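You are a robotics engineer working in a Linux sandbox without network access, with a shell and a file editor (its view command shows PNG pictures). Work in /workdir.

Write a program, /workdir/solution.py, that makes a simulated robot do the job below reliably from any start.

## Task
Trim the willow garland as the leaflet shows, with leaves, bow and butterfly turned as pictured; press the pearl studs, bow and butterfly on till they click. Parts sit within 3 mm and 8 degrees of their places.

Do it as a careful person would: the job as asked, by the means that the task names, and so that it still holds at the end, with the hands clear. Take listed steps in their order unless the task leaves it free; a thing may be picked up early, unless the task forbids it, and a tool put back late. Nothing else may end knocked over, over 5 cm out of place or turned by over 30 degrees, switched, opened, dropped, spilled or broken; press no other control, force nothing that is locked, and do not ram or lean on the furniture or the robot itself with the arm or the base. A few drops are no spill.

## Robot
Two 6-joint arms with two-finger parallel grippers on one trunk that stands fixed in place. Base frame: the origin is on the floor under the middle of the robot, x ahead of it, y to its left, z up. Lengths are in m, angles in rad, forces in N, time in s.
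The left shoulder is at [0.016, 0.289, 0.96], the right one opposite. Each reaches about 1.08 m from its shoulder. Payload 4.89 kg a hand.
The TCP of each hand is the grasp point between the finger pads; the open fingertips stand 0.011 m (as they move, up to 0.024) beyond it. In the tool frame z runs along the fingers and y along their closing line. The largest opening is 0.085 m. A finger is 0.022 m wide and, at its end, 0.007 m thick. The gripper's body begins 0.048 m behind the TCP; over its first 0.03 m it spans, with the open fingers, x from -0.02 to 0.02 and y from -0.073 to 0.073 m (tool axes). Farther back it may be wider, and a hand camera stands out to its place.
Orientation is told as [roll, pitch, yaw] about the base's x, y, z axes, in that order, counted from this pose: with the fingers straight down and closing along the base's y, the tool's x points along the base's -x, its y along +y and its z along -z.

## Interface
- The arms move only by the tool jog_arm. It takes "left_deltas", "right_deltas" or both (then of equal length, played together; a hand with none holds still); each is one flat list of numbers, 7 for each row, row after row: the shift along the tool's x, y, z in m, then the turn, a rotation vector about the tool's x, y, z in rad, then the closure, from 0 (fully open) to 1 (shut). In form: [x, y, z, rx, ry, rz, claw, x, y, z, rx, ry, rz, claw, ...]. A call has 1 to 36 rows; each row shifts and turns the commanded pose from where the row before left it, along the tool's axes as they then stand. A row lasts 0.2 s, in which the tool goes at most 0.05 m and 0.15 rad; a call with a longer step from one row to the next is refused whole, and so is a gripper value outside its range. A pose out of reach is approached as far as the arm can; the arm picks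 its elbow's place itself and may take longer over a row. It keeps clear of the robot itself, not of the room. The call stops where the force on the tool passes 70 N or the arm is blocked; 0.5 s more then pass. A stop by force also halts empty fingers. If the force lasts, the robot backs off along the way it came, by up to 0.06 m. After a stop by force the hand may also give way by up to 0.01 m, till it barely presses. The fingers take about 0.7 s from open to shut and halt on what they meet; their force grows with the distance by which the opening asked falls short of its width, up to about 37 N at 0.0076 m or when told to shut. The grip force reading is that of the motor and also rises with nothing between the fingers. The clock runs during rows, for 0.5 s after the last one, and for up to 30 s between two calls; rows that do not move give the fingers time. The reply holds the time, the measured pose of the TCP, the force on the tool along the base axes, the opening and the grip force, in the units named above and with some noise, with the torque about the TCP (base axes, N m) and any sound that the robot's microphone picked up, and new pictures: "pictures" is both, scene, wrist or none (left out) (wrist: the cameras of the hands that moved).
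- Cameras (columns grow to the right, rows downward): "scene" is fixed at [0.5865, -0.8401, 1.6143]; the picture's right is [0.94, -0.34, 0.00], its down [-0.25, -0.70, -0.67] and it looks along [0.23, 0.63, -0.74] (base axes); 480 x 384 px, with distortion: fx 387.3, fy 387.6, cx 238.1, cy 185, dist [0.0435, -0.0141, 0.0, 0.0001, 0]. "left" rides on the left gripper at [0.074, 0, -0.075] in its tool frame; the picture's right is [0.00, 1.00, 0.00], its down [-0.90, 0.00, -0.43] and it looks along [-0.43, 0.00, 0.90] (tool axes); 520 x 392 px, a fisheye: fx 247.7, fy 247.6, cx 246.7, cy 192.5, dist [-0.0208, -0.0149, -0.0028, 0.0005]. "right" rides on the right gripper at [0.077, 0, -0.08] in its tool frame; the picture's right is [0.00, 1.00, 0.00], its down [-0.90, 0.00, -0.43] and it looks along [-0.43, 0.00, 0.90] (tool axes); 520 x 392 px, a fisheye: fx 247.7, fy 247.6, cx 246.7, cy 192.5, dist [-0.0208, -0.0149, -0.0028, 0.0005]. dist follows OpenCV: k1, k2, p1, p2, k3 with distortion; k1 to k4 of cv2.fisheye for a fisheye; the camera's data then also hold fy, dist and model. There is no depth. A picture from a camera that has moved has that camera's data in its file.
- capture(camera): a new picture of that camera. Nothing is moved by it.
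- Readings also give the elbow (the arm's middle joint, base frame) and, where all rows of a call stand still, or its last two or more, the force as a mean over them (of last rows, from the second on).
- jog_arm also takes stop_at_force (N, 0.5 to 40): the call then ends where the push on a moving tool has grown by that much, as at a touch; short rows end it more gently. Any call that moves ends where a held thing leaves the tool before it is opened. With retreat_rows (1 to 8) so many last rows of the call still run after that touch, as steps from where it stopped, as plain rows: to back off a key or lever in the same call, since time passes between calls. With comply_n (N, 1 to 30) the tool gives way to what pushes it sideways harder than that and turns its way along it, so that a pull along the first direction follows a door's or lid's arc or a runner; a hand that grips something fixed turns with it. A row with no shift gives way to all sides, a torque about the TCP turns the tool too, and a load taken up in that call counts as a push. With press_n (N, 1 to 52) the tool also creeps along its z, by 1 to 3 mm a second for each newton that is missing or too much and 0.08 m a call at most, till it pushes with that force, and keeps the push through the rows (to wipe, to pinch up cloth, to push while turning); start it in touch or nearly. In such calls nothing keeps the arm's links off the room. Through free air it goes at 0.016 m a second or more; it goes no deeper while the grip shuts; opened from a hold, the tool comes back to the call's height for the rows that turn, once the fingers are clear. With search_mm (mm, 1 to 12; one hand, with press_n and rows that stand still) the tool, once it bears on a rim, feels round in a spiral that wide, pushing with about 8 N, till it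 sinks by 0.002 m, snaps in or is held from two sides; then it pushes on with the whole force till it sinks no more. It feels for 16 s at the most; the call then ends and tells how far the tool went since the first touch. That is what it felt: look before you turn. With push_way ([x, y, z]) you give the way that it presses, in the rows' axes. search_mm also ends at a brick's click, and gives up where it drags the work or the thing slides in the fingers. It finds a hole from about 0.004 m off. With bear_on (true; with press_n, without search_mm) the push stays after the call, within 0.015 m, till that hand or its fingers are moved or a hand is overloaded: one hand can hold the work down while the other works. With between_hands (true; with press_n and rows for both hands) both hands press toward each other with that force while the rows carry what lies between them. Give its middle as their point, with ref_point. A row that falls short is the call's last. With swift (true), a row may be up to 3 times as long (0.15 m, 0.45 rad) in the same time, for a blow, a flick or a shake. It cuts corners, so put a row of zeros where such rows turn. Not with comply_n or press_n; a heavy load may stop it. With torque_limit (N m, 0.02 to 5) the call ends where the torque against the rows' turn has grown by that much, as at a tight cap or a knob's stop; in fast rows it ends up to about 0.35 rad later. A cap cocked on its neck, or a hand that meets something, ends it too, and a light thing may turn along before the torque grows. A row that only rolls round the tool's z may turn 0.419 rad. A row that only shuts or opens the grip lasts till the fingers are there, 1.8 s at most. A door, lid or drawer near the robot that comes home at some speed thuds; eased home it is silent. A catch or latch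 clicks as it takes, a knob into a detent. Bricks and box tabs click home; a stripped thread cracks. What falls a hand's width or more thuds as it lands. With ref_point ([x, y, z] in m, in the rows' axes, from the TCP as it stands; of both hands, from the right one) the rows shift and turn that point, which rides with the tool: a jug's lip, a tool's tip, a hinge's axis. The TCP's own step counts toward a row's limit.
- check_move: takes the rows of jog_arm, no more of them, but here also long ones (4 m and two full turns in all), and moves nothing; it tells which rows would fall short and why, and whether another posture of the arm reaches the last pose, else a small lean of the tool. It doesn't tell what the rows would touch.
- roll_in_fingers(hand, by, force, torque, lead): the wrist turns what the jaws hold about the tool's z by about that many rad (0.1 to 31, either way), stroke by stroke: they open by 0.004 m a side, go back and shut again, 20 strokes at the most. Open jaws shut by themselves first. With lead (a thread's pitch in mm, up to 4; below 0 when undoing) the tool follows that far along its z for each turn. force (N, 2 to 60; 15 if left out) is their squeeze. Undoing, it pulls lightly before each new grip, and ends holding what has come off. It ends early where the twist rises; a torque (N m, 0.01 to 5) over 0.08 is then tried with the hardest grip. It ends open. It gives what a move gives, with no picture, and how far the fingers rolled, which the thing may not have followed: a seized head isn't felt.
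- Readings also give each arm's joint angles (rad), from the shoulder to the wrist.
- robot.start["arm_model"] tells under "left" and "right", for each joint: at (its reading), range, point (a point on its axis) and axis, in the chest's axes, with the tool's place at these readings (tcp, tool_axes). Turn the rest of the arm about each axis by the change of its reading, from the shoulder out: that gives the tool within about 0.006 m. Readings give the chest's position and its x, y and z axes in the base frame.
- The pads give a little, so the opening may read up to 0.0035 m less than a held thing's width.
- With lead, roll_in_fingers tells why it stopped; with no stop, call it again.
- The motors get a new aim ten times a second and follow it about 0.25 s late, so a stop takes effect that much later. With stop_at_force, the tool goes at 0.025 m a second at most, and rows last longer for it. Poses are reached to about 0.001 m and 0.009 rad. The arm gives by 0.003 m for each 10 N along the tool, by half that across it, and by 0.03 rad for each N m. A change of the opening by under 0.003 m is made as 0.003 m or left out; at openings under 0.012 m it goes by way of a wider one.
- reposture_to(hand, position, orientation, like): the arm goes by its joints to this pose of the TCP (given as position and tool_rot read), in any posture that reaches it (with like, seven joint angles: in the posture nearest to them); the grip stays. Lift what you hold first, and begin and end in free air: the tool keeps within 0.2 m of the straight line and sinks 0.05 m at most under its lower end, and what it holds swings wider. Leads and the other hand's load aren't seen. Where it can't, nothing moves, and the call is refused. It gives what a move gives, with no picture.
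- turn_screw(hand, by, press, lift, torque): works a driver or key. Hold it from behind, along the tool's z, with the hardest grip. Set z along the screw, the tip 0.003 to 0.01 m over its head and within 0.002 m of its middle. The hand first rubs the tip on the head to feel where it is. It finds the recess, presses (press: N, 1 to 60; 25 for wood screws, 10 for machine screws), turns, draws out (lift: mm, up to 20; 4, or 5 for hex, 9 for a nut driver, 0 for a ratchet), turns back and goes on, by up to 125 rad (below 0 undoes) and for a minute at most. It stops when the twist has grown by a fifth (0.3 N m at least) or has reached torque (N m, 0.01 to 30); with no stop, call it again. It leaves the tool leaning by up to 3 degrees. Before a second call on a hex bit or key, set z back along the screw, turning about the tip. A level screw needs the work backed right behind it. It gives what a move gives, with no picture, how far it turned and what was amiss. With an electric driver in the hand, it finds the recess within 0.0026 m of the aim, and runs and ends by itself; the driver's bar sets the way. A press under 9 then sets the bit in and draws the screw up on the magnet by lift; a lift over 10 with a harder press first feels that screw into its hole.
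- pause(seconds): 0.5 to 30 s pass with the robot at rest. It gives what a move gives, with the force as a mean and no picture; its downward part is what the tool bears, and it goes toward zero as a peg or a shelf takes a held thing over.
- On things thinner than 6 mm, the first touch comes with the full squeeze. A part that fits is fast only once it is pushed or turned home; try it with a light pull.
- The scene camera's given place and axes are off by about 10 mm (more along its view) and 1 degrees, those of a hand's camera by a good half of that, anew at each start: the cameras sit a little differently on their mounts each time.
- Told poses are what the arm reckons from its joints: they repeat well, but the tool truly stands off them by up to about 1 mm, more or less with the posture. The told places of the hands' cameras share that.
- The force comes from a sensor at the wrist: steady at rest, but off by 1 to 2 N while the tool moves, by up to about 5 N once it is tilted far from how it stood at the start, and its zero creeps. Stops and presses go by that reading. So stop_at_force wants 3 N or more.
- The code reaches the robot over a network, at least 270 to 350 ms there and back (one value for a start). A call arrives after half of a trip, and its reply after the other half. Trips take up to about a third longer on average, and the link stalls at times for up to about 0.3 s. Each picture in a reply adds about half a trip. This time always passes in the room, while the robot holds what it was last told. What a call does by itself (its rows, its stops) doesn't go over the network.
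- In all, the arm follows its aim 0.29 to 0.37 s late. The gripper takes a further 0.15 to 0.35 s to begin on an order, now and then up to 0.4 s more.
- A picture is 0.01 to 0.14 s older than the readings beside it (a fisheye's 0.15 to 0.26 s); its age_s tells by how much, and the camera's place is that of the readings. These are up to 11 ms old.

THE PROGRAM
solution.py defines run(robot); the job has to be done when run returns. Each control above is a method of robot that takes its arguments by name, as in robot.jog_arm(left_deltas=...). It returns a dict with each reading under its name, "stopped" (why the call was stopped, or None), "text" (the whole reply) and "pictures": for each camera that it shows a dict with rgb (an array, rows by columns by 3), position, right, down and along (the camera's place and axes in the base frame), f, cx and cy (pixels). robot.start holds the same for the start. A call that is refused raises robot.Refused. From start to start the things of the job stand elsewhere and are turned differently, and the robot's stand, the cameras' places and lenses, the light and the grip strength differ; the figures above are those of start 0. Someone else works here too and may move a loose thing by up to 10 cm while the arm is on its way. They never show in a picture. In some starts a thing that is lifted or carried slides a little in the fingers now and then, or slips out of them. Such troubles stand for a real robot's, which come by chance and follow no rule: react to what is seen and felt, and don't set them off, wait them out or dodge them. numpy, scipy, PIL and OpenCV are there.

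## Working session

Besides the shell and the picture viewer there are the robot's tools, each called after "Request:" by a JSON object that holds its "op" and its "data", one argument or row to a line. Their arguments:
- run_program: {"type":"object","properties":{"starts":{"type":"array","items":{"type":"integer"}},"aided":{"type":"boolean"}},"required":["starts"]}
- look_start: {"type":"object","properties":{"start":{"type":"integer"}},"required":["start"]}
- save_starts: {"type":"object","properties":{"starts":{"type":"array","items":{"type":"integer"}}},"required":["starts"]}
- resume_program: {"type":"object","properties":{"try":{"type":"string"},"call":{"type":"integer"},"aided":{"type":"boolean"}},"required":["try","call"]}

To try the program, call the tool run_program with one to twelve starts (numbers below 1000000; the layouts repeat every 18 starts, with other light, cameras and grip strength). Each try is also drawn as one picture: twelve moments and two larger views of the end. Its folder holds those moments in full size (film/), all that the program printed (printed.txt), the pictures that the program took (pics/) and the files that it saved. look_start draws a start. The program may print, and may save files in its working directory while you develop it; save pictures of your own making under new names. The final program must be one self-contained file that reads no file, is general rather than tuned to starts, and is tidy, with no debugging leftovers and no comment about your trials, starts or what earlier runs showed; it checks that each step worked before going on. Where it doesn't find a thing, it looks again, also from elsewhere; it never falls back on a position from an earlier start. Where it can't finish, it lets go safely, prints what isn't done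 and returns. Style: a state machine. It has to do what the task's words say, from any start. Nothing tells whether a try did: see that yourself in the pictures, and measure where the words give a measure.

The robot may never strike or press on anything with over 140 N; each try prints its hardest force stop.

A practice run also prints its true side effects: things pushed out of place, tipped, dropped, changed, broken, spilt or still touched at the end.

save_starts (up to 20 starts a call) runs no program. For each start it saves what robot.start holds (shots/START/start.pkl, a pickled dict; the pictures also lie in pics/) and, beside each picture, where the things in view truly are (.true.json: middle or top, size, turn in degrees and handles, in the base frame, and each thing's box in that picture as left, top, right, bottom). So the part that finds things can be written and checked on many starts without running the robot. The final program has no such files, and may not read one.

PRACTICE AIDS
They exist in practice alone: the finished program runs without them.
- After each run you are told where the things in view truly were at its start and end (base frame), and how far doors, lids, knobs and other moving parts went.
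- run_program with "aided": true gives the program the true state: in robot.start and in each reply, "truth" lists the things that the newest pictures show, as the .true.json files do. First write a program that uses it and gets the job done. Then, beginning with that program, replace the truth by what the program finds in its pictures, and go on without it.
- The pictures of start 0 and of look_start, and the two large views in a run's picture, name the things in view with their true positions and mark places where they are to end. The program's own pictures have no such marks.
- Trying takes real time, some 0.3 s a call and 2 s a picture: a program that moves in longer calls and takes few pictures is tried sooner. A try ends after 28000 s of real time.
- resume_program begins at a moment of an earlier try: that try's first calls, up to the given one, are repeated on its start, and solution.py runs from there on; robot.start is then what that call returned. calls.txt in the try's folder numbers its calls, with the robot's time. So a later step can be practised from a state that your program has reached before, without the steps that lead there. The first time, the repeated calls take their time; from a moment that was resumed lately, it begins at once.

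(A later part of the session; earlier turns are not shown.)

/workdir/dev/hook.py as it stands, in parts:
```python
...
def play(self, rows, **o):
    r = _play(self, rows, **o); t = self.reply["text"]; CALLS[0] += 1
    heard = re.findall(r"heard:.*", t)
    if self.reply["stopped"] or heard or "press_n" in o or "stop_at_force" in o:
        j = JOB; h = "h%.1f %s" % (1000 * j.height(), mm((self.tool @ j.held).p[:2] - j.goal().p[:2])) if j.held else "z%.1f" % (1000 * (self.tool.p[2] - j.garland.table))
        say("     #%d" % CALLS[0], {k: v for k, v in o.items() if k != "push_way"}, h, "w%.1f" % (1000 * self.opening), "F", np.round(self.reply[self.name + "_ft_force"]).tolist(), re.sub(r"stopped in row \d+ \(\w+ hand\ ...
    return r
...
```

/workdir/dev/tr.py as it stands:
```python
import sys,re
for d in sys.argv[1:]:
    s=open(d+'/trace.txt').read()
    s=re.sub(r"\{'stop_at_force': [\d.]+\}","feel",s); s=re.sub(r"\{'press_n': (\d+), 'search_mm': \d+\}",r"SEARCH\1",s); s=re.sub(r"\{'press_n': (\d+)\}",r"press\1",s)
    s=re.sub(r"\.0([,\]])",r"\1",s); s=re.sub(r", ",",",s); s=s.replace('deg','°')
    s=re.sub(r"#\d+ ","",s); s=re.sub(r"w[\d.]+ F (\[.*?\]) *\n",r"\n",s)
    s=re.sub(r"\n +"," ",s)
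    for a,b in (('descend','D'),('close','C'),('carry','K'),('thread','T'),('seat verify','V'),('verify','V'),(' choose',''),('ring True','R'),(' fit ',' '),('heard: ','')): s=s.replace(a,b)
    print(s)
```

Request:
{"op": "run_program", "data": {
  "starts": [1,3,4,5,8,9]
}}

```text
start 1: the program ran to its end; ended at 394 s after 124 calls; force stops 0; side effects: none; picture: runs/011_start1/film.png
truly, at the start (base frame, m): willow ring middle [0.808, -0.019, 0.772], turned -84.0 degrees; leaf pair middle [0.626, 0.134, 0.745], turned -72.0 degrees; leaf pair middle [0.603, 0.279, 0.745], turned -83.0 degrees; leaf pair middle [0.691, -0.24, 0.745], turned -66.0 degrees; leaf pair middle [0.718, -0.365, 0.745], turned -73.0 degrees; lace frill middle [0.685, 0.368, 0.745], turned 32.0 degrees; lace frill middle [0.764, -0.491, 0.745], turned -82.0 degrees; pink wooden flower middle [0.702, 0.158, 0.745], turned -62.0 degrees; pink wooden flower middle [0.79, -0.318, 0.745], turned 11.0 degrees; yellow wooden flower middle [0.779, -0.179, 0.745], turned -48.0 degrees; yellow wooden flower middle [0.759, 0.286, 0.745], turned -175.0 degrees; purple wooden flower middle [0.938, -0.231, 0.745], turned -25.0 degrees; purple wooden flower middle [0.665, 0.221, 0.745], turned -17.0 degrees; pearl stud middle [0.812, 0.357, 0.749], turned 13.0 degrees; pearl stud middle [0.919, -0.338, 0.749], turned 164.0 degrees; pearl stud middle [0.846, -0.28, 0.749], turned 140.0 degrees
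truly, at the end (base frame, m): willow ring middle [0.808, -0.019, 0.772], turned -84.0 degrees; leaf pair middle [0.828, -0.056, 0.745], turned -15.0 degrees; leaf pair middle [0.603, 0.279, 0.745], turned -83.0 degrees; leaf pair middle [0.691, -0.24, 0.745], turned -66.0 degrees; leaf pair middle [0.718, -0.365, 0.745], turned -73.0 degrees; lace frill middle [0.864, 0.038, 0.774], turned -19.0 degrees; lace frill middle [0.764, -0.491, 0.745], turned -82.0 degrees; pink wooden flower middle [0.702, 0.158, 0.745], turned -62.0 degrees; pink wooden flower middle [0.79, -0.318, 0.745], turned 11.0 degrees; yellow wooden flower middle [0.779, -0.179, 0.745], turned -48.0 degrees; yellow wooden flower middle [0.759, 0.286, 0.745], turned -175.0 degrees; purple wooden flower middle [0.938, -0.231, 0.745], turned -25.0 degrees; purple wooden flower middle [0.665, 0.221, 0.745], turned -17.0 degrees; pearl stud middle [0.939, 0.363, 0.747], turned 35.0 degrees; pearl stud middle [0.919, -0.338, 0.749], turned 164.0 degrees; pearl stud middle [0.735, -0.006, 0.747], turned -17.0 degrees
Setback: the pearl stud slipped out
Setback: the pearl stud slipped out
Setback: the pearl stud slipped out
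Setback: the leaf pair slipped out
Setback: the lace frill slipped out
Not done: leaf pair on seat 1, leaf pair on seat 3, leaf pair on seat 5, leaf pair on seat 7, lace frill on seat 2, lace frill on seat 6, purple flower on seat 1, yellow flower on seat 2, pink flower on seat 3, pink flower on seat 5, yellow flower on seat 6, purple flower on seat 7, pearl stud on seat 1, pearl stud on seat 2, pearl stud on seat 3, pearl stud on seat 5, pearl stud on seat 6, pearl stud on seat 7, butterfly on seat 0, bow on seat 4

start 3: the program ran to its end; ended at 1304 s after 333 calls; force stops 0; side effects: wr frill2 on the floor; picture: runs/011_start3/film.png
truly, at the start (base frame, m): willow ring middle [0.805, -0.037, 0.772], turned -76.0 degrees; leaf pair middle [0.716, 0.201, 0.745], turned -63.0 degrees; leaf pair middle [0.561, 0.232, 0.745], turned 100.0 degrees; leaf pair middle [0.695, -0.247, 0.745], turned -84.0 degrees; leaf pair middle [0.718, -0.365, 0.745], turned -73.0 degrees; lace frill middle [0.672, 0.337, 0.745], turned 146.0 degrees; lace frill middle [0.827, -0.41, 0.745], turned 132.0 degrees; pink wooden flower middle [0.694, 0.15, 0.745], turned -66.0 degrees; pink wooden flower middle [0.783, -0.306, 0.745], turned 12.0 degrees; yellow wooden flower middle [1.023, -0.3, 0.745], turned -46.0 degrees; yellow wooden flower middle [0.887, 0.313, 0.745], turned -67.0 degrees; purple wooden flower middle [0.954, -0.23, 0.745], turned -5.0 degrees; purple wooden flower middle [0.777, 0.272, 0.745], turned 37.0 degrees; pearl stud middle [0.926, 0.402, 0.749], turned -146.0 degrees; pearl stud middle [0.984, -0.447, 0.749], turned 40.0 degrees; pearl stud middle [0.878, -0.48, 0.749], turned -127.0 degrees
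truly, at the end (base frame, m): willow ring middle [0.805, -0.037, 0.772], turned -76.0 degrees; leaf pair middle [0.717, 0.199, 0.745], turned -63.0 degrees; leaf pair middle [0.561, 0.232, 0.745], turned 100.0 degrees; leaf pair middle [0.805, -0.037, 0.745], turned 123.0 degrees; leaf pair middle [0.718, -0.365, 0.745], turned -73.0 degrees; lace frill middle [0.237, 0.243, 0.005], turned -103.0 degrees; lace frill middle [0.889, -0.48, 0.745], turned 141.0 degrees; pink wooden flower middle [0.694, 0.15, 0.745], turned -66.0 degrees; pink wooden flower middle [0.783, -0.306, 0.745], turned 12.0 degrees; yellow wooden flower middle [1.023, -0.3, 0.745], turned -46.0 degrees; yellow wooden flower middle [0.887, 0.313, 0.745], turned -67.0 degrees; purple wooden flower middle [0.77, -0.106, 0.763], turned 13.0 degrees; purple wooden flower middle [0.777, 0.272, 0.745], turned 37.0 degrees; pearl stud middle [0.926, 0.402, 0.749], turned -146.0 degrees; pearl stud middle [1.175, -0.33, 0.747], turned -37.0 degrees; pearl stud middle [0.633, 0.291, 0.749], turned -3.0 degrees
Setback: the pearl stud slipped out
Setback: the pearl stud slipped out
Setback: the lying pearl stud had to be set straight
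Setback: the lying pearl stud had to be set straight
Setback: the butterfly slipped out
Setback: the fingers did not close on the butterfly
Setback: the fingers did not close on the butterfly
Setback: the fingers did not close on the butterfly
Setback: the fingers did not close on the butterfly
Setback: the fingers did not close on the butterfly
Setback: the fingers did not close on the butterfly
Setback: the fingers did not close on the butterfly
Setback: the fingers did not close on the butterfly
Setback: the fingers did not close on the butterfly
Setback: the fingers did not close on the butterfly
Setback: the fingers did not close on the butterfly
Setback: the fingers did not close on the butterfly
Setback: the lace frill slipped out
Setback: the leaf pair slipped out
Setback: the leaf pair had to be set straight
Setback: the purple flower slipped out
Setback: the fingers did not come down round the lace frill
Not done: leaf pair on seat 1, leaf pair on seat 3, leaf pair on seat 5, leaf pair on seat 7, lace frill on seat 2, lace frill on seat 6, purple flower on seat 1, yellow flower on seat 2, pink flower on seat 3, pink flower on seat 5, yellow flower on seat 6, purple flower on seat 7, pearl stud on seat 1, pearl stud on seat 2, pearl stud on seat 3, pearl stud on seat 5, pearl stud on seat 6, pearl stud on seat 7, butterfly on seat 0, bow on seat 4

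start 4: the program ran to its end; ended at 505 s after 148 calls; force stops 0; side effects: none; picture: runs/011_start4/film.png
truly, at the start (base frame, m): willow ring middle [0.794, -0.095, 0.772], turned -79.0 degrees; leaf pair middle [0.614, 0.071, 0.745], turned -81.0 degrees; leaf pair middle [0.583, 0.181, 0.745], turned -156.0 degrees; leaf pair middle [0.728, -0.339, 0.745], turned -66.0 degrees; leaf pair middle [0.737, -0.563, 0.745], turned 136.0 degrees; lace frill middle [0.701, 0.258, 0.745], turned -64.0 degrees; lace frill middle [0.79, -0.452, 0.745], turned -82.0 degrees; pink wooden flower middle [0.694, 0.079, 0.745], turned -66.0 degrees; pink wooden flower middle [0.931, -0.301, 0.745], turned 118.0 degrees; yellow wooden flower middle [0.792, -0.278, 0.745], turned -64.0 degrees; yellow wooden flower middle [0.905, 0.335, 0.745], turned -117.0 degrees; purple wooden flower middle [1.045, -0.405, 0.745], turned -63.0 degrees; purple wooden flower middle [0.726, 0.14, 0.745], turned -51.0 degrees; pearl stud middle [0.824, 0.263, 0.749], turned 120.0 degrees; pearl stud middle [0.955, -0.437, 0.749], turned 100.0 degrees; pearl stud middle [1.014, -0.309, 0.749], turned -161.0 degrees
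truly, at the end (base frame, m): willow ring middle [0.794, -0.095, 0.772], turned -79.0 degrees; leaf pair middle [0.614, 0.071, 0.745], turned -81.0 degrees; leaf pair middle [0.583, 0.181, 0.745], turned -156.0 degrees; leaf pair middle [0.728, -0.339, 0.745], turned -66.0 degrees; leaf pair middle [0.817, -0.148, 0.748], turned -134.0 degrees; lace frill middle [0.701, 0.258, 0.745], turned -64.0 degrees; lace frill middle [0.79, -0.452, 0.745], turned -82.0 degrees; pink wooden flower middle [0.694, 0.079, 0.745], turned -66.0 degrees; pink wooden flower middle [0.931, -0.301, 0.745], turned 118.0 degrees; yellow wooden flower middle [0.792, -0.278, 0.745], turned -64.0 degrees; yellow wooden flower middle [0.905, 0.335, 0.745], turned -117.0 degrees; purple wooden flower middle [1.045, -0.405, 0.745], turned -63.0 degrees; purple wooden flower middle [0.791, 0.13, 0.745], turned -80.0 degrees; pearl stud middle [0.824, 0.263, 0.749], turned 120.0 degrees; pearl stud middle [0.787, -0.091, 0.747], turned 80.0 degrees; pearl stud middle [1.014, -0.309, 0.749], turned -161.0 degrees
Setback: the pearl stud slipped out
Setback: the pearl stud slipped out
Setback: the pearl stud had to be set straight
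Setback: the pearl stud slipped out
Setback: the lying pearl stud had to be set straight
Setback: the bow slipped out
Setback: the purple flower slipped out
Setback: the purple flower had to be set straight
Setback: the leaf pair slipped out
Not done: leaf pair on seat 1, leaf pair on seat 3, leaf pair on seat 5, leaf pair on seat 7, lace frill on seat 2, lace frill on seat 6, purple flower on seat 1, yellow flower on seat 2, pink flower on seat 3, pink flower on seat 5, yellow flower on seat 6, purple flower on seat 7, pearl stud on seat 1, pearl stud on seat 2, pearl stud on seat 3, pearl stud on seat 5, pearl stud on seat 6, pearl stud on seat 7, butterfly on seat 0, bow on seat 4

start 5: the program ran to its end; ended at 890 s after 310 calls; force stops 7, the hardest at 141 N; side effects: wr pearl7 on the floor; picture: runs/011_start5/film.png
truly, at the start (base frame, m): willow ring middle [0.794, -0.113, 0.772], turned -88.0 degrees; leaf pair middle [0.62, 0.057, 0.745], turned -80.0 degrees; leaf pair middle [0.646, 0.281, 0.745], turned -60.0 degrees; leaf pair middle [0.906, -0.518, 0.745], turned 171.0 degrees; leaf pair middle [0.745, -0.482, 0.745], turned 2.0 degrees; lace frill middle [0.924, 0.227, 0.745], turned -146.0 degrees; lace frill middle [1.005, -0.477, 0.745], turned 154.0 degrees; pink wooden flower middle [0.694, 0.079, 0.745], turned -66.0 degrees; pink wooden flower middle [0.807, -0.556, 0.745], turned 153.0 degrees; yellow wooden flower middle [0.66, -0.305, 0.745], turned 112.0 degrees; yellow wooden flower middle [0.795, 0.065, 0.745], turned -25.0 degrees; purple wooden flower middle [0.844, -0.374, 0.745], turned 138.0 degrees; purple wooden flower middle [0.621, 0.199, 0.745], turned 48.0 degrees; pearl stud middle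 [0.569, 0.278, 0.749], turned -77.0 degrees; pearl stud middle [0.998, -0.276, 0.749], turned -151.0 degrees; pearl stud middle [0.918, -0.326, 0.749], turned 59.0 degrees
truly, at the end (base frame, m): willow ring middle [0.82, -0.124, 0.772], turned -84.0 degrees; leaf pair middle [0.625, 0.03, 0.745], turned -94.0 degrees; leaf pair middle [0.646, 0.281, 0.745], turned -60.0 degrees; leaf pair middle [0.906, -0.518, 0.745], turned 171.0 degrees; leaf pair middle [0.745, -0.482, 0.745], turned 2.0 degrees; lace frill middle [0.924, 0.227, 0.745], turned -146.0 degrees; lace frill middle [1.005, -0.477, 0.745], turned 154.0 degrees; pink wooden flower middle [0.736, 0.048, 0.745], turned -63.0 degrees; pink wooden flower middle [0.724, 0.138, 0.745], turned 4.0 degrees; yellow wooden flower middle [0.66, -0.305, 0.745], turned 112.0 degrees; yellow wooden flower middle [0.795, 0.065, 0.745], turned -25.0 degrees; purple wooden flower middle [0.844, -0.374, 0.745], turned 138.0 degrees; purple wooden flower middle [0.655, 0.188, 0.745], turned 48.0 degrees; pearl stud middle [0.569, 0.278, 0.749], turned -77.0 degrees; pearl stud middle [0.998, -0.276, 0.749], turned -151.0 degrees; pearl stud middle [0.918, -0.326, 0.749], turned 59.0 degrees
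Setback: the pearl stud slipped out
Setback: the lying pearl stud had to be set straight
Setback: the pearl stud slipped out
Setback: the pink flower slipped out
Setback: the overturned pink flower has shifted off the pads
Setback: the overturned pink flower has shifted off the pads
Setback: the overturned pink flower has shifted off the pads
Setback: the overturned pink flower has shifted off the pads
Setback: the overturned pink flower has shifted off the pads
Setback: the overturned pink flower has shifted off the pads
Setback: the overturned pink flower has shifted off the pads
Setback: the overturned pink flower has shifted off the pads
Setback: the overturned pink flower has shifted off the pads
Setback: the overturned pink flower has shifted off the pads
Setback: the overturned pink flower has shifted off the pads
Setback: the overturned pink flower has shifted off the pads
Setback: the leaf pair is not where it was
Setback: the fingers did not close on the purple flower
Setback: the fingers did not close on the pearl stud
Setback: the fingers did not close on the pearl stud
Not done: leaf pair on seat 1, leaf pair on seat 3, leaf pair on seat 5, leaf pair on seat 7, lace frill on seat 2, lace frill on seat 6, purple flower on seat 1, yellow flower on seat 2, pink flower on seat 3, pink flower on seat 5, yellow flower on seat 6, purple flower on seat 7, pearl stud on seat 1, pearl stud on seat 2, pearl stud on seat 3, pearl stud on seat 5, pearl stud on seat 6, pearl stud on seat 7, butterfly on seat 0, bow on seat 4

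start 8: the program ran to its end; ended at 1256 s after 375 calls; force stops 0; side effects: wr leaves7 on the floor; picture: runs/011_start8/film.png
truly, at the start (base frame, m): willow ring middle [0.801, -0.024, 0.772], turned -81.0 degrees; leaf pair middle [0.63, 0.373, 0.745], turned 48.0 degrees; leaf pair middle [0.59, 0.274, 0.745], turned -80.0 degrees; leaf pair middle [0.695, -0.247, 0.745], turned -84.0 degrees; leaf pair middle [0.736, -0.379, 0.745], turned -85.0 degrees; lace frill middle [0.703, 0.321, 0.745], turned -68.0 degrees; lace frill middle [0.785, -0.497, 0.745], turned 50.0 degrees; pink wooden flower middle [0.667, 0.131, 0.745], turned -80.0 degrees; pink wooden flower middle [0.809, -0.338, 0.745], turned 46.0 degrees; yellow wooden flower middle [1.065, -0.369, 0.745], turned 122.0 degrees; yellow wooden flower middle [0.932, 0.306, 0.745], turned 88.0 degrees; purple wooden flower middle [0.921, -0.228, 0.745], turned 155.0 degrees; purple wooden flower middle [0.683, 0.234, 0.745], turned -32.0 degrees; pearl stud middle [0.898, 0.246, 0.749], turned -76.0 degrees; pearl stud middle [0.722, -0.456, 0.749], turned -10.0 degrees; pearl stud middle [0.88, -0.444, 0.749], turned -43.0 degrees
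truly, at the end (base frame, m): willow ring middle [0.801, -0.024, 0.772], turned -81.0 degrees; leaf pair middle [0.63, 0.373, 0.745], turned 48.0 degrees; leaf pair middle [0.463, -0.092, 0.005], turned 118.0 degrees; leaf pair middle [0.695, -0.247, 0.745], turned -84.0 degrees; leaf pair middle [0.736, -0.379, 0.745], turned -85.0 degrees; lace frill middle [0.703, 0.321, 0.745], turned -68.0 degrees; lace frill middle [0.724, -0.119, 0.776], turned 122.0 degrees; pink wooden flower middle [0.667, 0.132, 0.745], turned -80.0 degrees; pink wooden flower middle [0.809, -0.338, 0.745], turned 46.0 degrees; yellow wooden flower middle [1.065, -0.369, 0.745], turned 122.0 degrees; yellow wooden flower middle [0.932, 0.306, 0.745], turned 88.0 degrees; purple wooden flower middle [0.836, -0.278, 0.745], turned -80.0 degrees; purple wooden flower middle [0.683, 0.234, 0.745], turned -32.0 degrees; pearl stud middle [0.712, -0.222, 0.749], turned 59.0 degrees; pearl stud middle [0.722, -0.456, 0.749], turned -10.0 degrees; pearl stud middle [0.791, 0.206, 0.749], turned 31.0 degrees
Setback: the pearl stud slipped out
Setback: the pearl stud slipped out
Setback: the lace frill slipped out
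Setback: the purple flower slipped out
Setback: the overturned purple flower had to be set straight
Setback: the fingers did not come down round the overturned purple flower
Setback: the overturned purple flower had to be set straight
Setback: the overturned purple flower had to be set straight
Setback: the leaf pair slipped out
Setback: the pearl stud slipped out
Setback: the lying pearl stud had to be set straight
Setback: the butterfly slipped out
Setback: the fingers did not close on the butterfly
Setback: the fingers did not close on the butterfly
Setback: the fingers did not close on the butterfly
Setback: the fingers did not close on the butterfly
Setback: the fingers did not close on the butterfly
Setback: the fingers did not close on the butterfly
Setback: the fingers did not close on the butterfly
Setback: the fingers did not close on the butterfly
Setback: the fingers did not close on the butterfly
Setback: the fingers did not close on the butterfly
Setback: the fingers did not close on the butterfly
Setback: the fingers did not close on the butterfly
Not done: leaf pair on seat 1, leaf pair on seat 3, leaf pair on seat 5, leaf pair on seat 7, lace frill on seat 2, lace frill on seat 6, purple flower on seat 1, yellow flower on seat 2, pink flower on seat 3, pink flower on seat 5, yellow flower on seat 6, purple flower on seat 7, pearl stud on seat 1, pearl stud on seat 2, pearl stud on seat 3, pearl stud on seat 5, pearl stud on seat 6, pearl stud on seat 7, butterfly on seat 0, bow on seat 4

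start 9: the program ran to its end; ended at 751 s after 226 calls; force stops 4, the hardest at 260 N; side effects: none; picture: runs/011_start9/film.png
truly, at the start (base frame, m): willow ring middle [0.794, -0.026, 0.772], turned -80.0 degrees; leaf pair middle [0.624, 0.136, 0.745], turned -72.0 degrees; leaf pair middle [0.619, 0.263, 0.745], turned -83.0 degrees; leaf pair middle [0.695, -0.247, 0.745], turned -84.0 degrees; leaf pair middle [0.728, -0.395, 0.745], turned -100.0 degrees; lace frill middle [0.654, 0.365, 0.745], turned 46.0 degrees; lace frill middle [0.824, -0.483, 0.745], turned 125.0 degrees; pink wooden flower middle [0.69, 0.194, 0.745], turned -136.0 degrees; pink wooden flower middle [1.02, -0.335, 0.745], turned 102.0 degrees; yellow wooden flower middle [0.851, -0.296, 0.745], turned -177.0 degrees; yellow wooden flower middle [0.9, 0.264, 0.745], turned -54.0 degrees; purple wooden flower middle [0.997, -0.223, 0.745], turned 63.0 degrees; purple wooden flower middle [0.927, 0.361, 0.745], turned -52.0 degrees; pearl stud middle [0.86, 0.301, 0.749], turned 30.0 degrees; pearl stud middle [0.906, -0.266, 0.749], turned 68.0 degrees; pearl stud middle [0.861, -0.416, 0.749], turned 157.0 degrees
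truly, at the end (base frame, m): willow ring middle [0.903, 0.092, 0.772], turned -20.0 degrees; leaf pair middle [0.615, 0.127, 0.745], turned -75.0 degrees; leaf pair middle [0.619, 0.263, 0.745], turned -83.0 degrees; leaf pair middle [0.695, -0.247, 0.745], turned -84.0 degrees; leaf pair middle [0.728, -0.395, 0.745], turned -100.0 degrees; lace frill middle [0.654, 0.365, 0.745], turned 46.0 degrees; lace frill middle [0.824, -0.483, 0.745], turned 125.0 degrees; pink wooden flower middle [0.671, 0.175, 0.745], turned -146.0 degrees; pink wooden flower middle [1.02, -0.335, 0.745], turned 102.0 degrees; yellow wooden flower middle [0.851, -0.296, 0.745], turned -177.0 degrees; yellow wooden flower middle [0.9, 0.264, 0.745], turned -54.0 degrees; purple wooden flower middle [0.997, -0.223, 0.745], turned 63.0 degrees; purple wooden flower middle [0.927, 0.361, 0.745], turned -52.0 degrees; pearl stud middle [0.767, 0.198, 0.749], turned -34.0 degrees; pearl stud middle [0.906, -0.266, 0.749], turned 68.0 degrees; pearl stud middle [0.747, 0.022, 0.749], turned -112.0 degrees
Setback: the pearl stud slipped out
Setback: the pearl stud slipped out
Setback: the lying pearl stud had to be set straight
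Setback: the lying pearl stud is not where it was
Setback: the fingers did not close on the bow
Setback: the fingers did not close on the yellow flower
Setback: the pink flower is not where it was
Setback: the pearl stud slipped out
Setback: the butterfly slipped out
Not done: leaf pair on seat 1, leaf pair on seat 3, leaf pair on seat 5, leaf pair on seat 7, lace frill on seat 2, lace frill on seat 6, purple flower on seat 1, yellow flower on seat 2, pink flower on seat 3, pink flower on seat 5, yellow flower on seat 6, purple flower on seat 7, pearl stud on seat 1, pearl stud on seat 2, pearl stud on seat 3, pearl stud on seat 5, pearl stud on seat 6, pearl stud on seat 7, butterfly on seat 0, bow on seat 4
```

```bash
cd /workdir; for n in 9 5; do echo "--- $n"; python dev/tr.py runs/011_start$n | sed -e 's/the force on the tool/F/g' | cut -c1-420 | sed -n '2,16p'; done
```

```text
--- 9
@@ TEST table pearl stud
== 135s right pearl stud (859.9,-414.5) seat None yaw 350 tilt 0 spin 0  cost 0.0 s25 0.91 (-0.7,-1.3) 0.0° D feel z27.1  s26 0.87 (0.1,-0.1) 0.0° C set_down {} h91.7 (22,15.2) w34.6 F [0,-0,0]  thud lost !! the pearl stud slipped out search_near s30 R 2 (-2,-0.8) 0.8° s27-30 sought [pearl stud 0.95 (947.6,-381.3) z0 lean0 yaw0] 7s
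@@ OK table pearl stud
@@ TEST ring pearl stud
== 173s left pearl stud (859.6,301.3) seat None yaw 350 tilt 0 spin 0  cost 0.0 s31 0.98 (-0.5,0.1) 0.0° D feel z27.1  s32 0.81 (-0.5,0.5) 0.0° C set_down {} h91.8 (-133,-269.1) w35.0 F [0,-0,0]  thud lost !! the pearl stud slipped out search_near s36 R 8 (2.3,1.2) -0.8° s33-36 sought [lying pearl stud 0.96 (817,-7.2) z0 lean0 yaw-34] 3s
== 208s right lying pearl stud (817,-7.2) seat None yaw 180 tilt 14 spin 340 topple 72 cost 2.9 s37 0.89 (0.3,-0.0) 1.0° D feel z26.7  s38 0.59 (-0.2,-0.1) -1.4° C set_down feel h1.1 (-0.8,-0.7) w14.4 F [2,1,2] touch !! the lying pearl stud had to be set straight search_near {'pictures': 'wrist'} z121.5 w85.1 F [2,0,1] the arm was blocked (arm near the robot's body) s42 R 6 (2.2,-0.8) 1.2° s39-42 sought [lying pearl 
== 270s left lying pearl stud (688.9,66.3) seat None yaw 180 tilt 20 spin 240 topple 72 cost 2.1 s43 0.00 (-1.3,-0.4) -1.2° !! the lying pearl stud is not where it was search_near s47 ring False 1 (0,0.0) 0.0° s44-47 sought [pearl stud 0.88 (414.1,449.6) z-5 lean61 yaw-2] 36s give_up
@@ FAILED ring pearl stud no plan
@@ TEST ring bow
== 279s left bow (737.3,298.4) seat None yaw 350 tilt 0 spin 0  cost 0.0 s48 0.96 (-0.6,1.0) 0.0° D feel z264.3  s49 0.96 (0,-0.0) -0.0° C !! the fingers did not C on the bow search_near s53 ring False 1 (0,0.0) 0.0° s50-53 sought [bow 0.95 (736.7,295.8) z0 lean0 yaw7] 11s
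@@ OK ring bow
@@ TEST flip yellow flower
== 342s left yellow flower (898.8,263.3) seat None yaw 330 tilt 28 spin 100 topple 108 cost 3.5 s54 0.92 (-2.8,0.4) 0.0° D feel z264.6  s55 0.92 (-0,-0.0) 0.1° C !! the fingers did not C on the yellow flower search_near s59 ring False 1 (0,0.0) 0.0° s56-59 sought 0s survey s60-73 sought 10s s74-87 sought [yellow flower 0.97 (899.5,262.3) z0 lean0 yaw6] 7s
@@ OK flip yellow flower
@@ TEST ring pink flower
--- 5
@@ TEST table pearl stud
== 120s left pearl stud (589.3,-24.6) seat None yaw 330 tilt 0 spin 0  cost 0.0 s25 0.97 (-1.2,-0.1) 0.0° D feel z27.2  s26 0.88 (-0,-0.4) 0.0° C set_down {} h93.0 (28.9,-40.4) w34.3 F [0,0,-0]  thud lost !! the pearl stud slipped out search_near s30 R 7 (-0.4,-0.3) -0.0° s27-30 sought [lying pearl stud 0.97 (627.5,-77.9) z0 lean0 yaw-165] 3s
== 168s right lying pearl stud (627.5,-77.9) seat None yaw 180 tilt 14 spin 120 topple 72 cost 2.3 s31 0.97 (0.2,-0.0) -0.8° D feel z26.8  s32 0.17 (0,-0.2) 1.2° C set_down feel h1.1 (1.2,0.1) w14.4 F [-3,2,3] touch !! the lying pearl stud had to be set straight search_near s36 R 6 (-0.1,0.3) 0.3° s33-36 sought [pearl stud 0.97 (747.1,-346.2) z0 lean0 yaw0] 7s
@@ OK table pearl stud
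@@ TEST ring pearl stud
== 203s right pearl stud (690.6,-378.3) seat None yaw 350 tilt 0 spin 0  cost 0.0 s37 0.96 (-0.8,-0.1) 0.0° D feel z27.2  s38 0.86 (0.5,-0.4) 0.0° C set_down {} h90.9 (-6.8,241.0) w34.7 F [-0,0,-0]  thud {} h90.9 (-6.8,240.9) w0.0 F [-0,0,-0]  thud lost !! the pearl stud slipped out search_near s42 R 7 (0.1,-0.0) 0.0° s39-42 sought 40s survey s43-56 sought 39s s57-70 sought 44s survey give_up
@@ FAILED ring pearl stud not found
@@ TEST ring pink flower
== 409s right pink flower (807.7,-556.0) seat None yaw 0 tilt 0 spin 0  cost 0.0 s71 0.96 (-0.3,0.4) 0.1° D feel z23.1  s72 0.95 (0.1,-0.1) -0.2° C set_down lost !! the pink flower slipped out search_near s76 R 7 (0.9,0.3) -0.0° s73-76 sought [overturned pink flower 0.95 (786.5,-122.9) z0 lean0 yaw7] 5s
== 440s right overturned pink flower (786.5,-122.9) seat None yaw 90 tilt 28 spin 80 topple 108 cost 4.8 s77 0.96 (0.1,0.2) 0.3° D feel z24.4  s78 0.96 (-0.3,-0.0) -0.0° C set_down {} h82.2 (-0.6,-0.8) w51.9 F [-5,1,5] the arm was blocked lost !! the overturned pink flower has shifted off the pads put_back set_down {} h83.1 (0.4,0.5) w51.9 F [-4,1,5] the arm was blocked (forearm on something outside) lost !! the over
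@@ FAILED ring pink flower the overturned pink flower has shifted off the pads
@@ TEST ring leaf pair
== 484s right leaf pair (744.2,-482.6) seat None yaw 0 tilt 0 spin 0  cost 0.0 {} z127.6 w32.8 F [-4,1,5] the arm was blocked (forearm on something outside) s79 0.64 (-2.2,-3.6) -0.6° !! the leaf pair is not where it was search_near {} z132.5 w85.0 F [-5,1,5] the arm was blocked (forearm on something outside) {} z140.4 w85.0 F [-5,-0,4] the arm was blocked (forearm on something outside) {} z147.4 w85.0 F [-4,0,4] the
@@ FAILED ring leaf pair not found
@@ TEST ring purple flower
```

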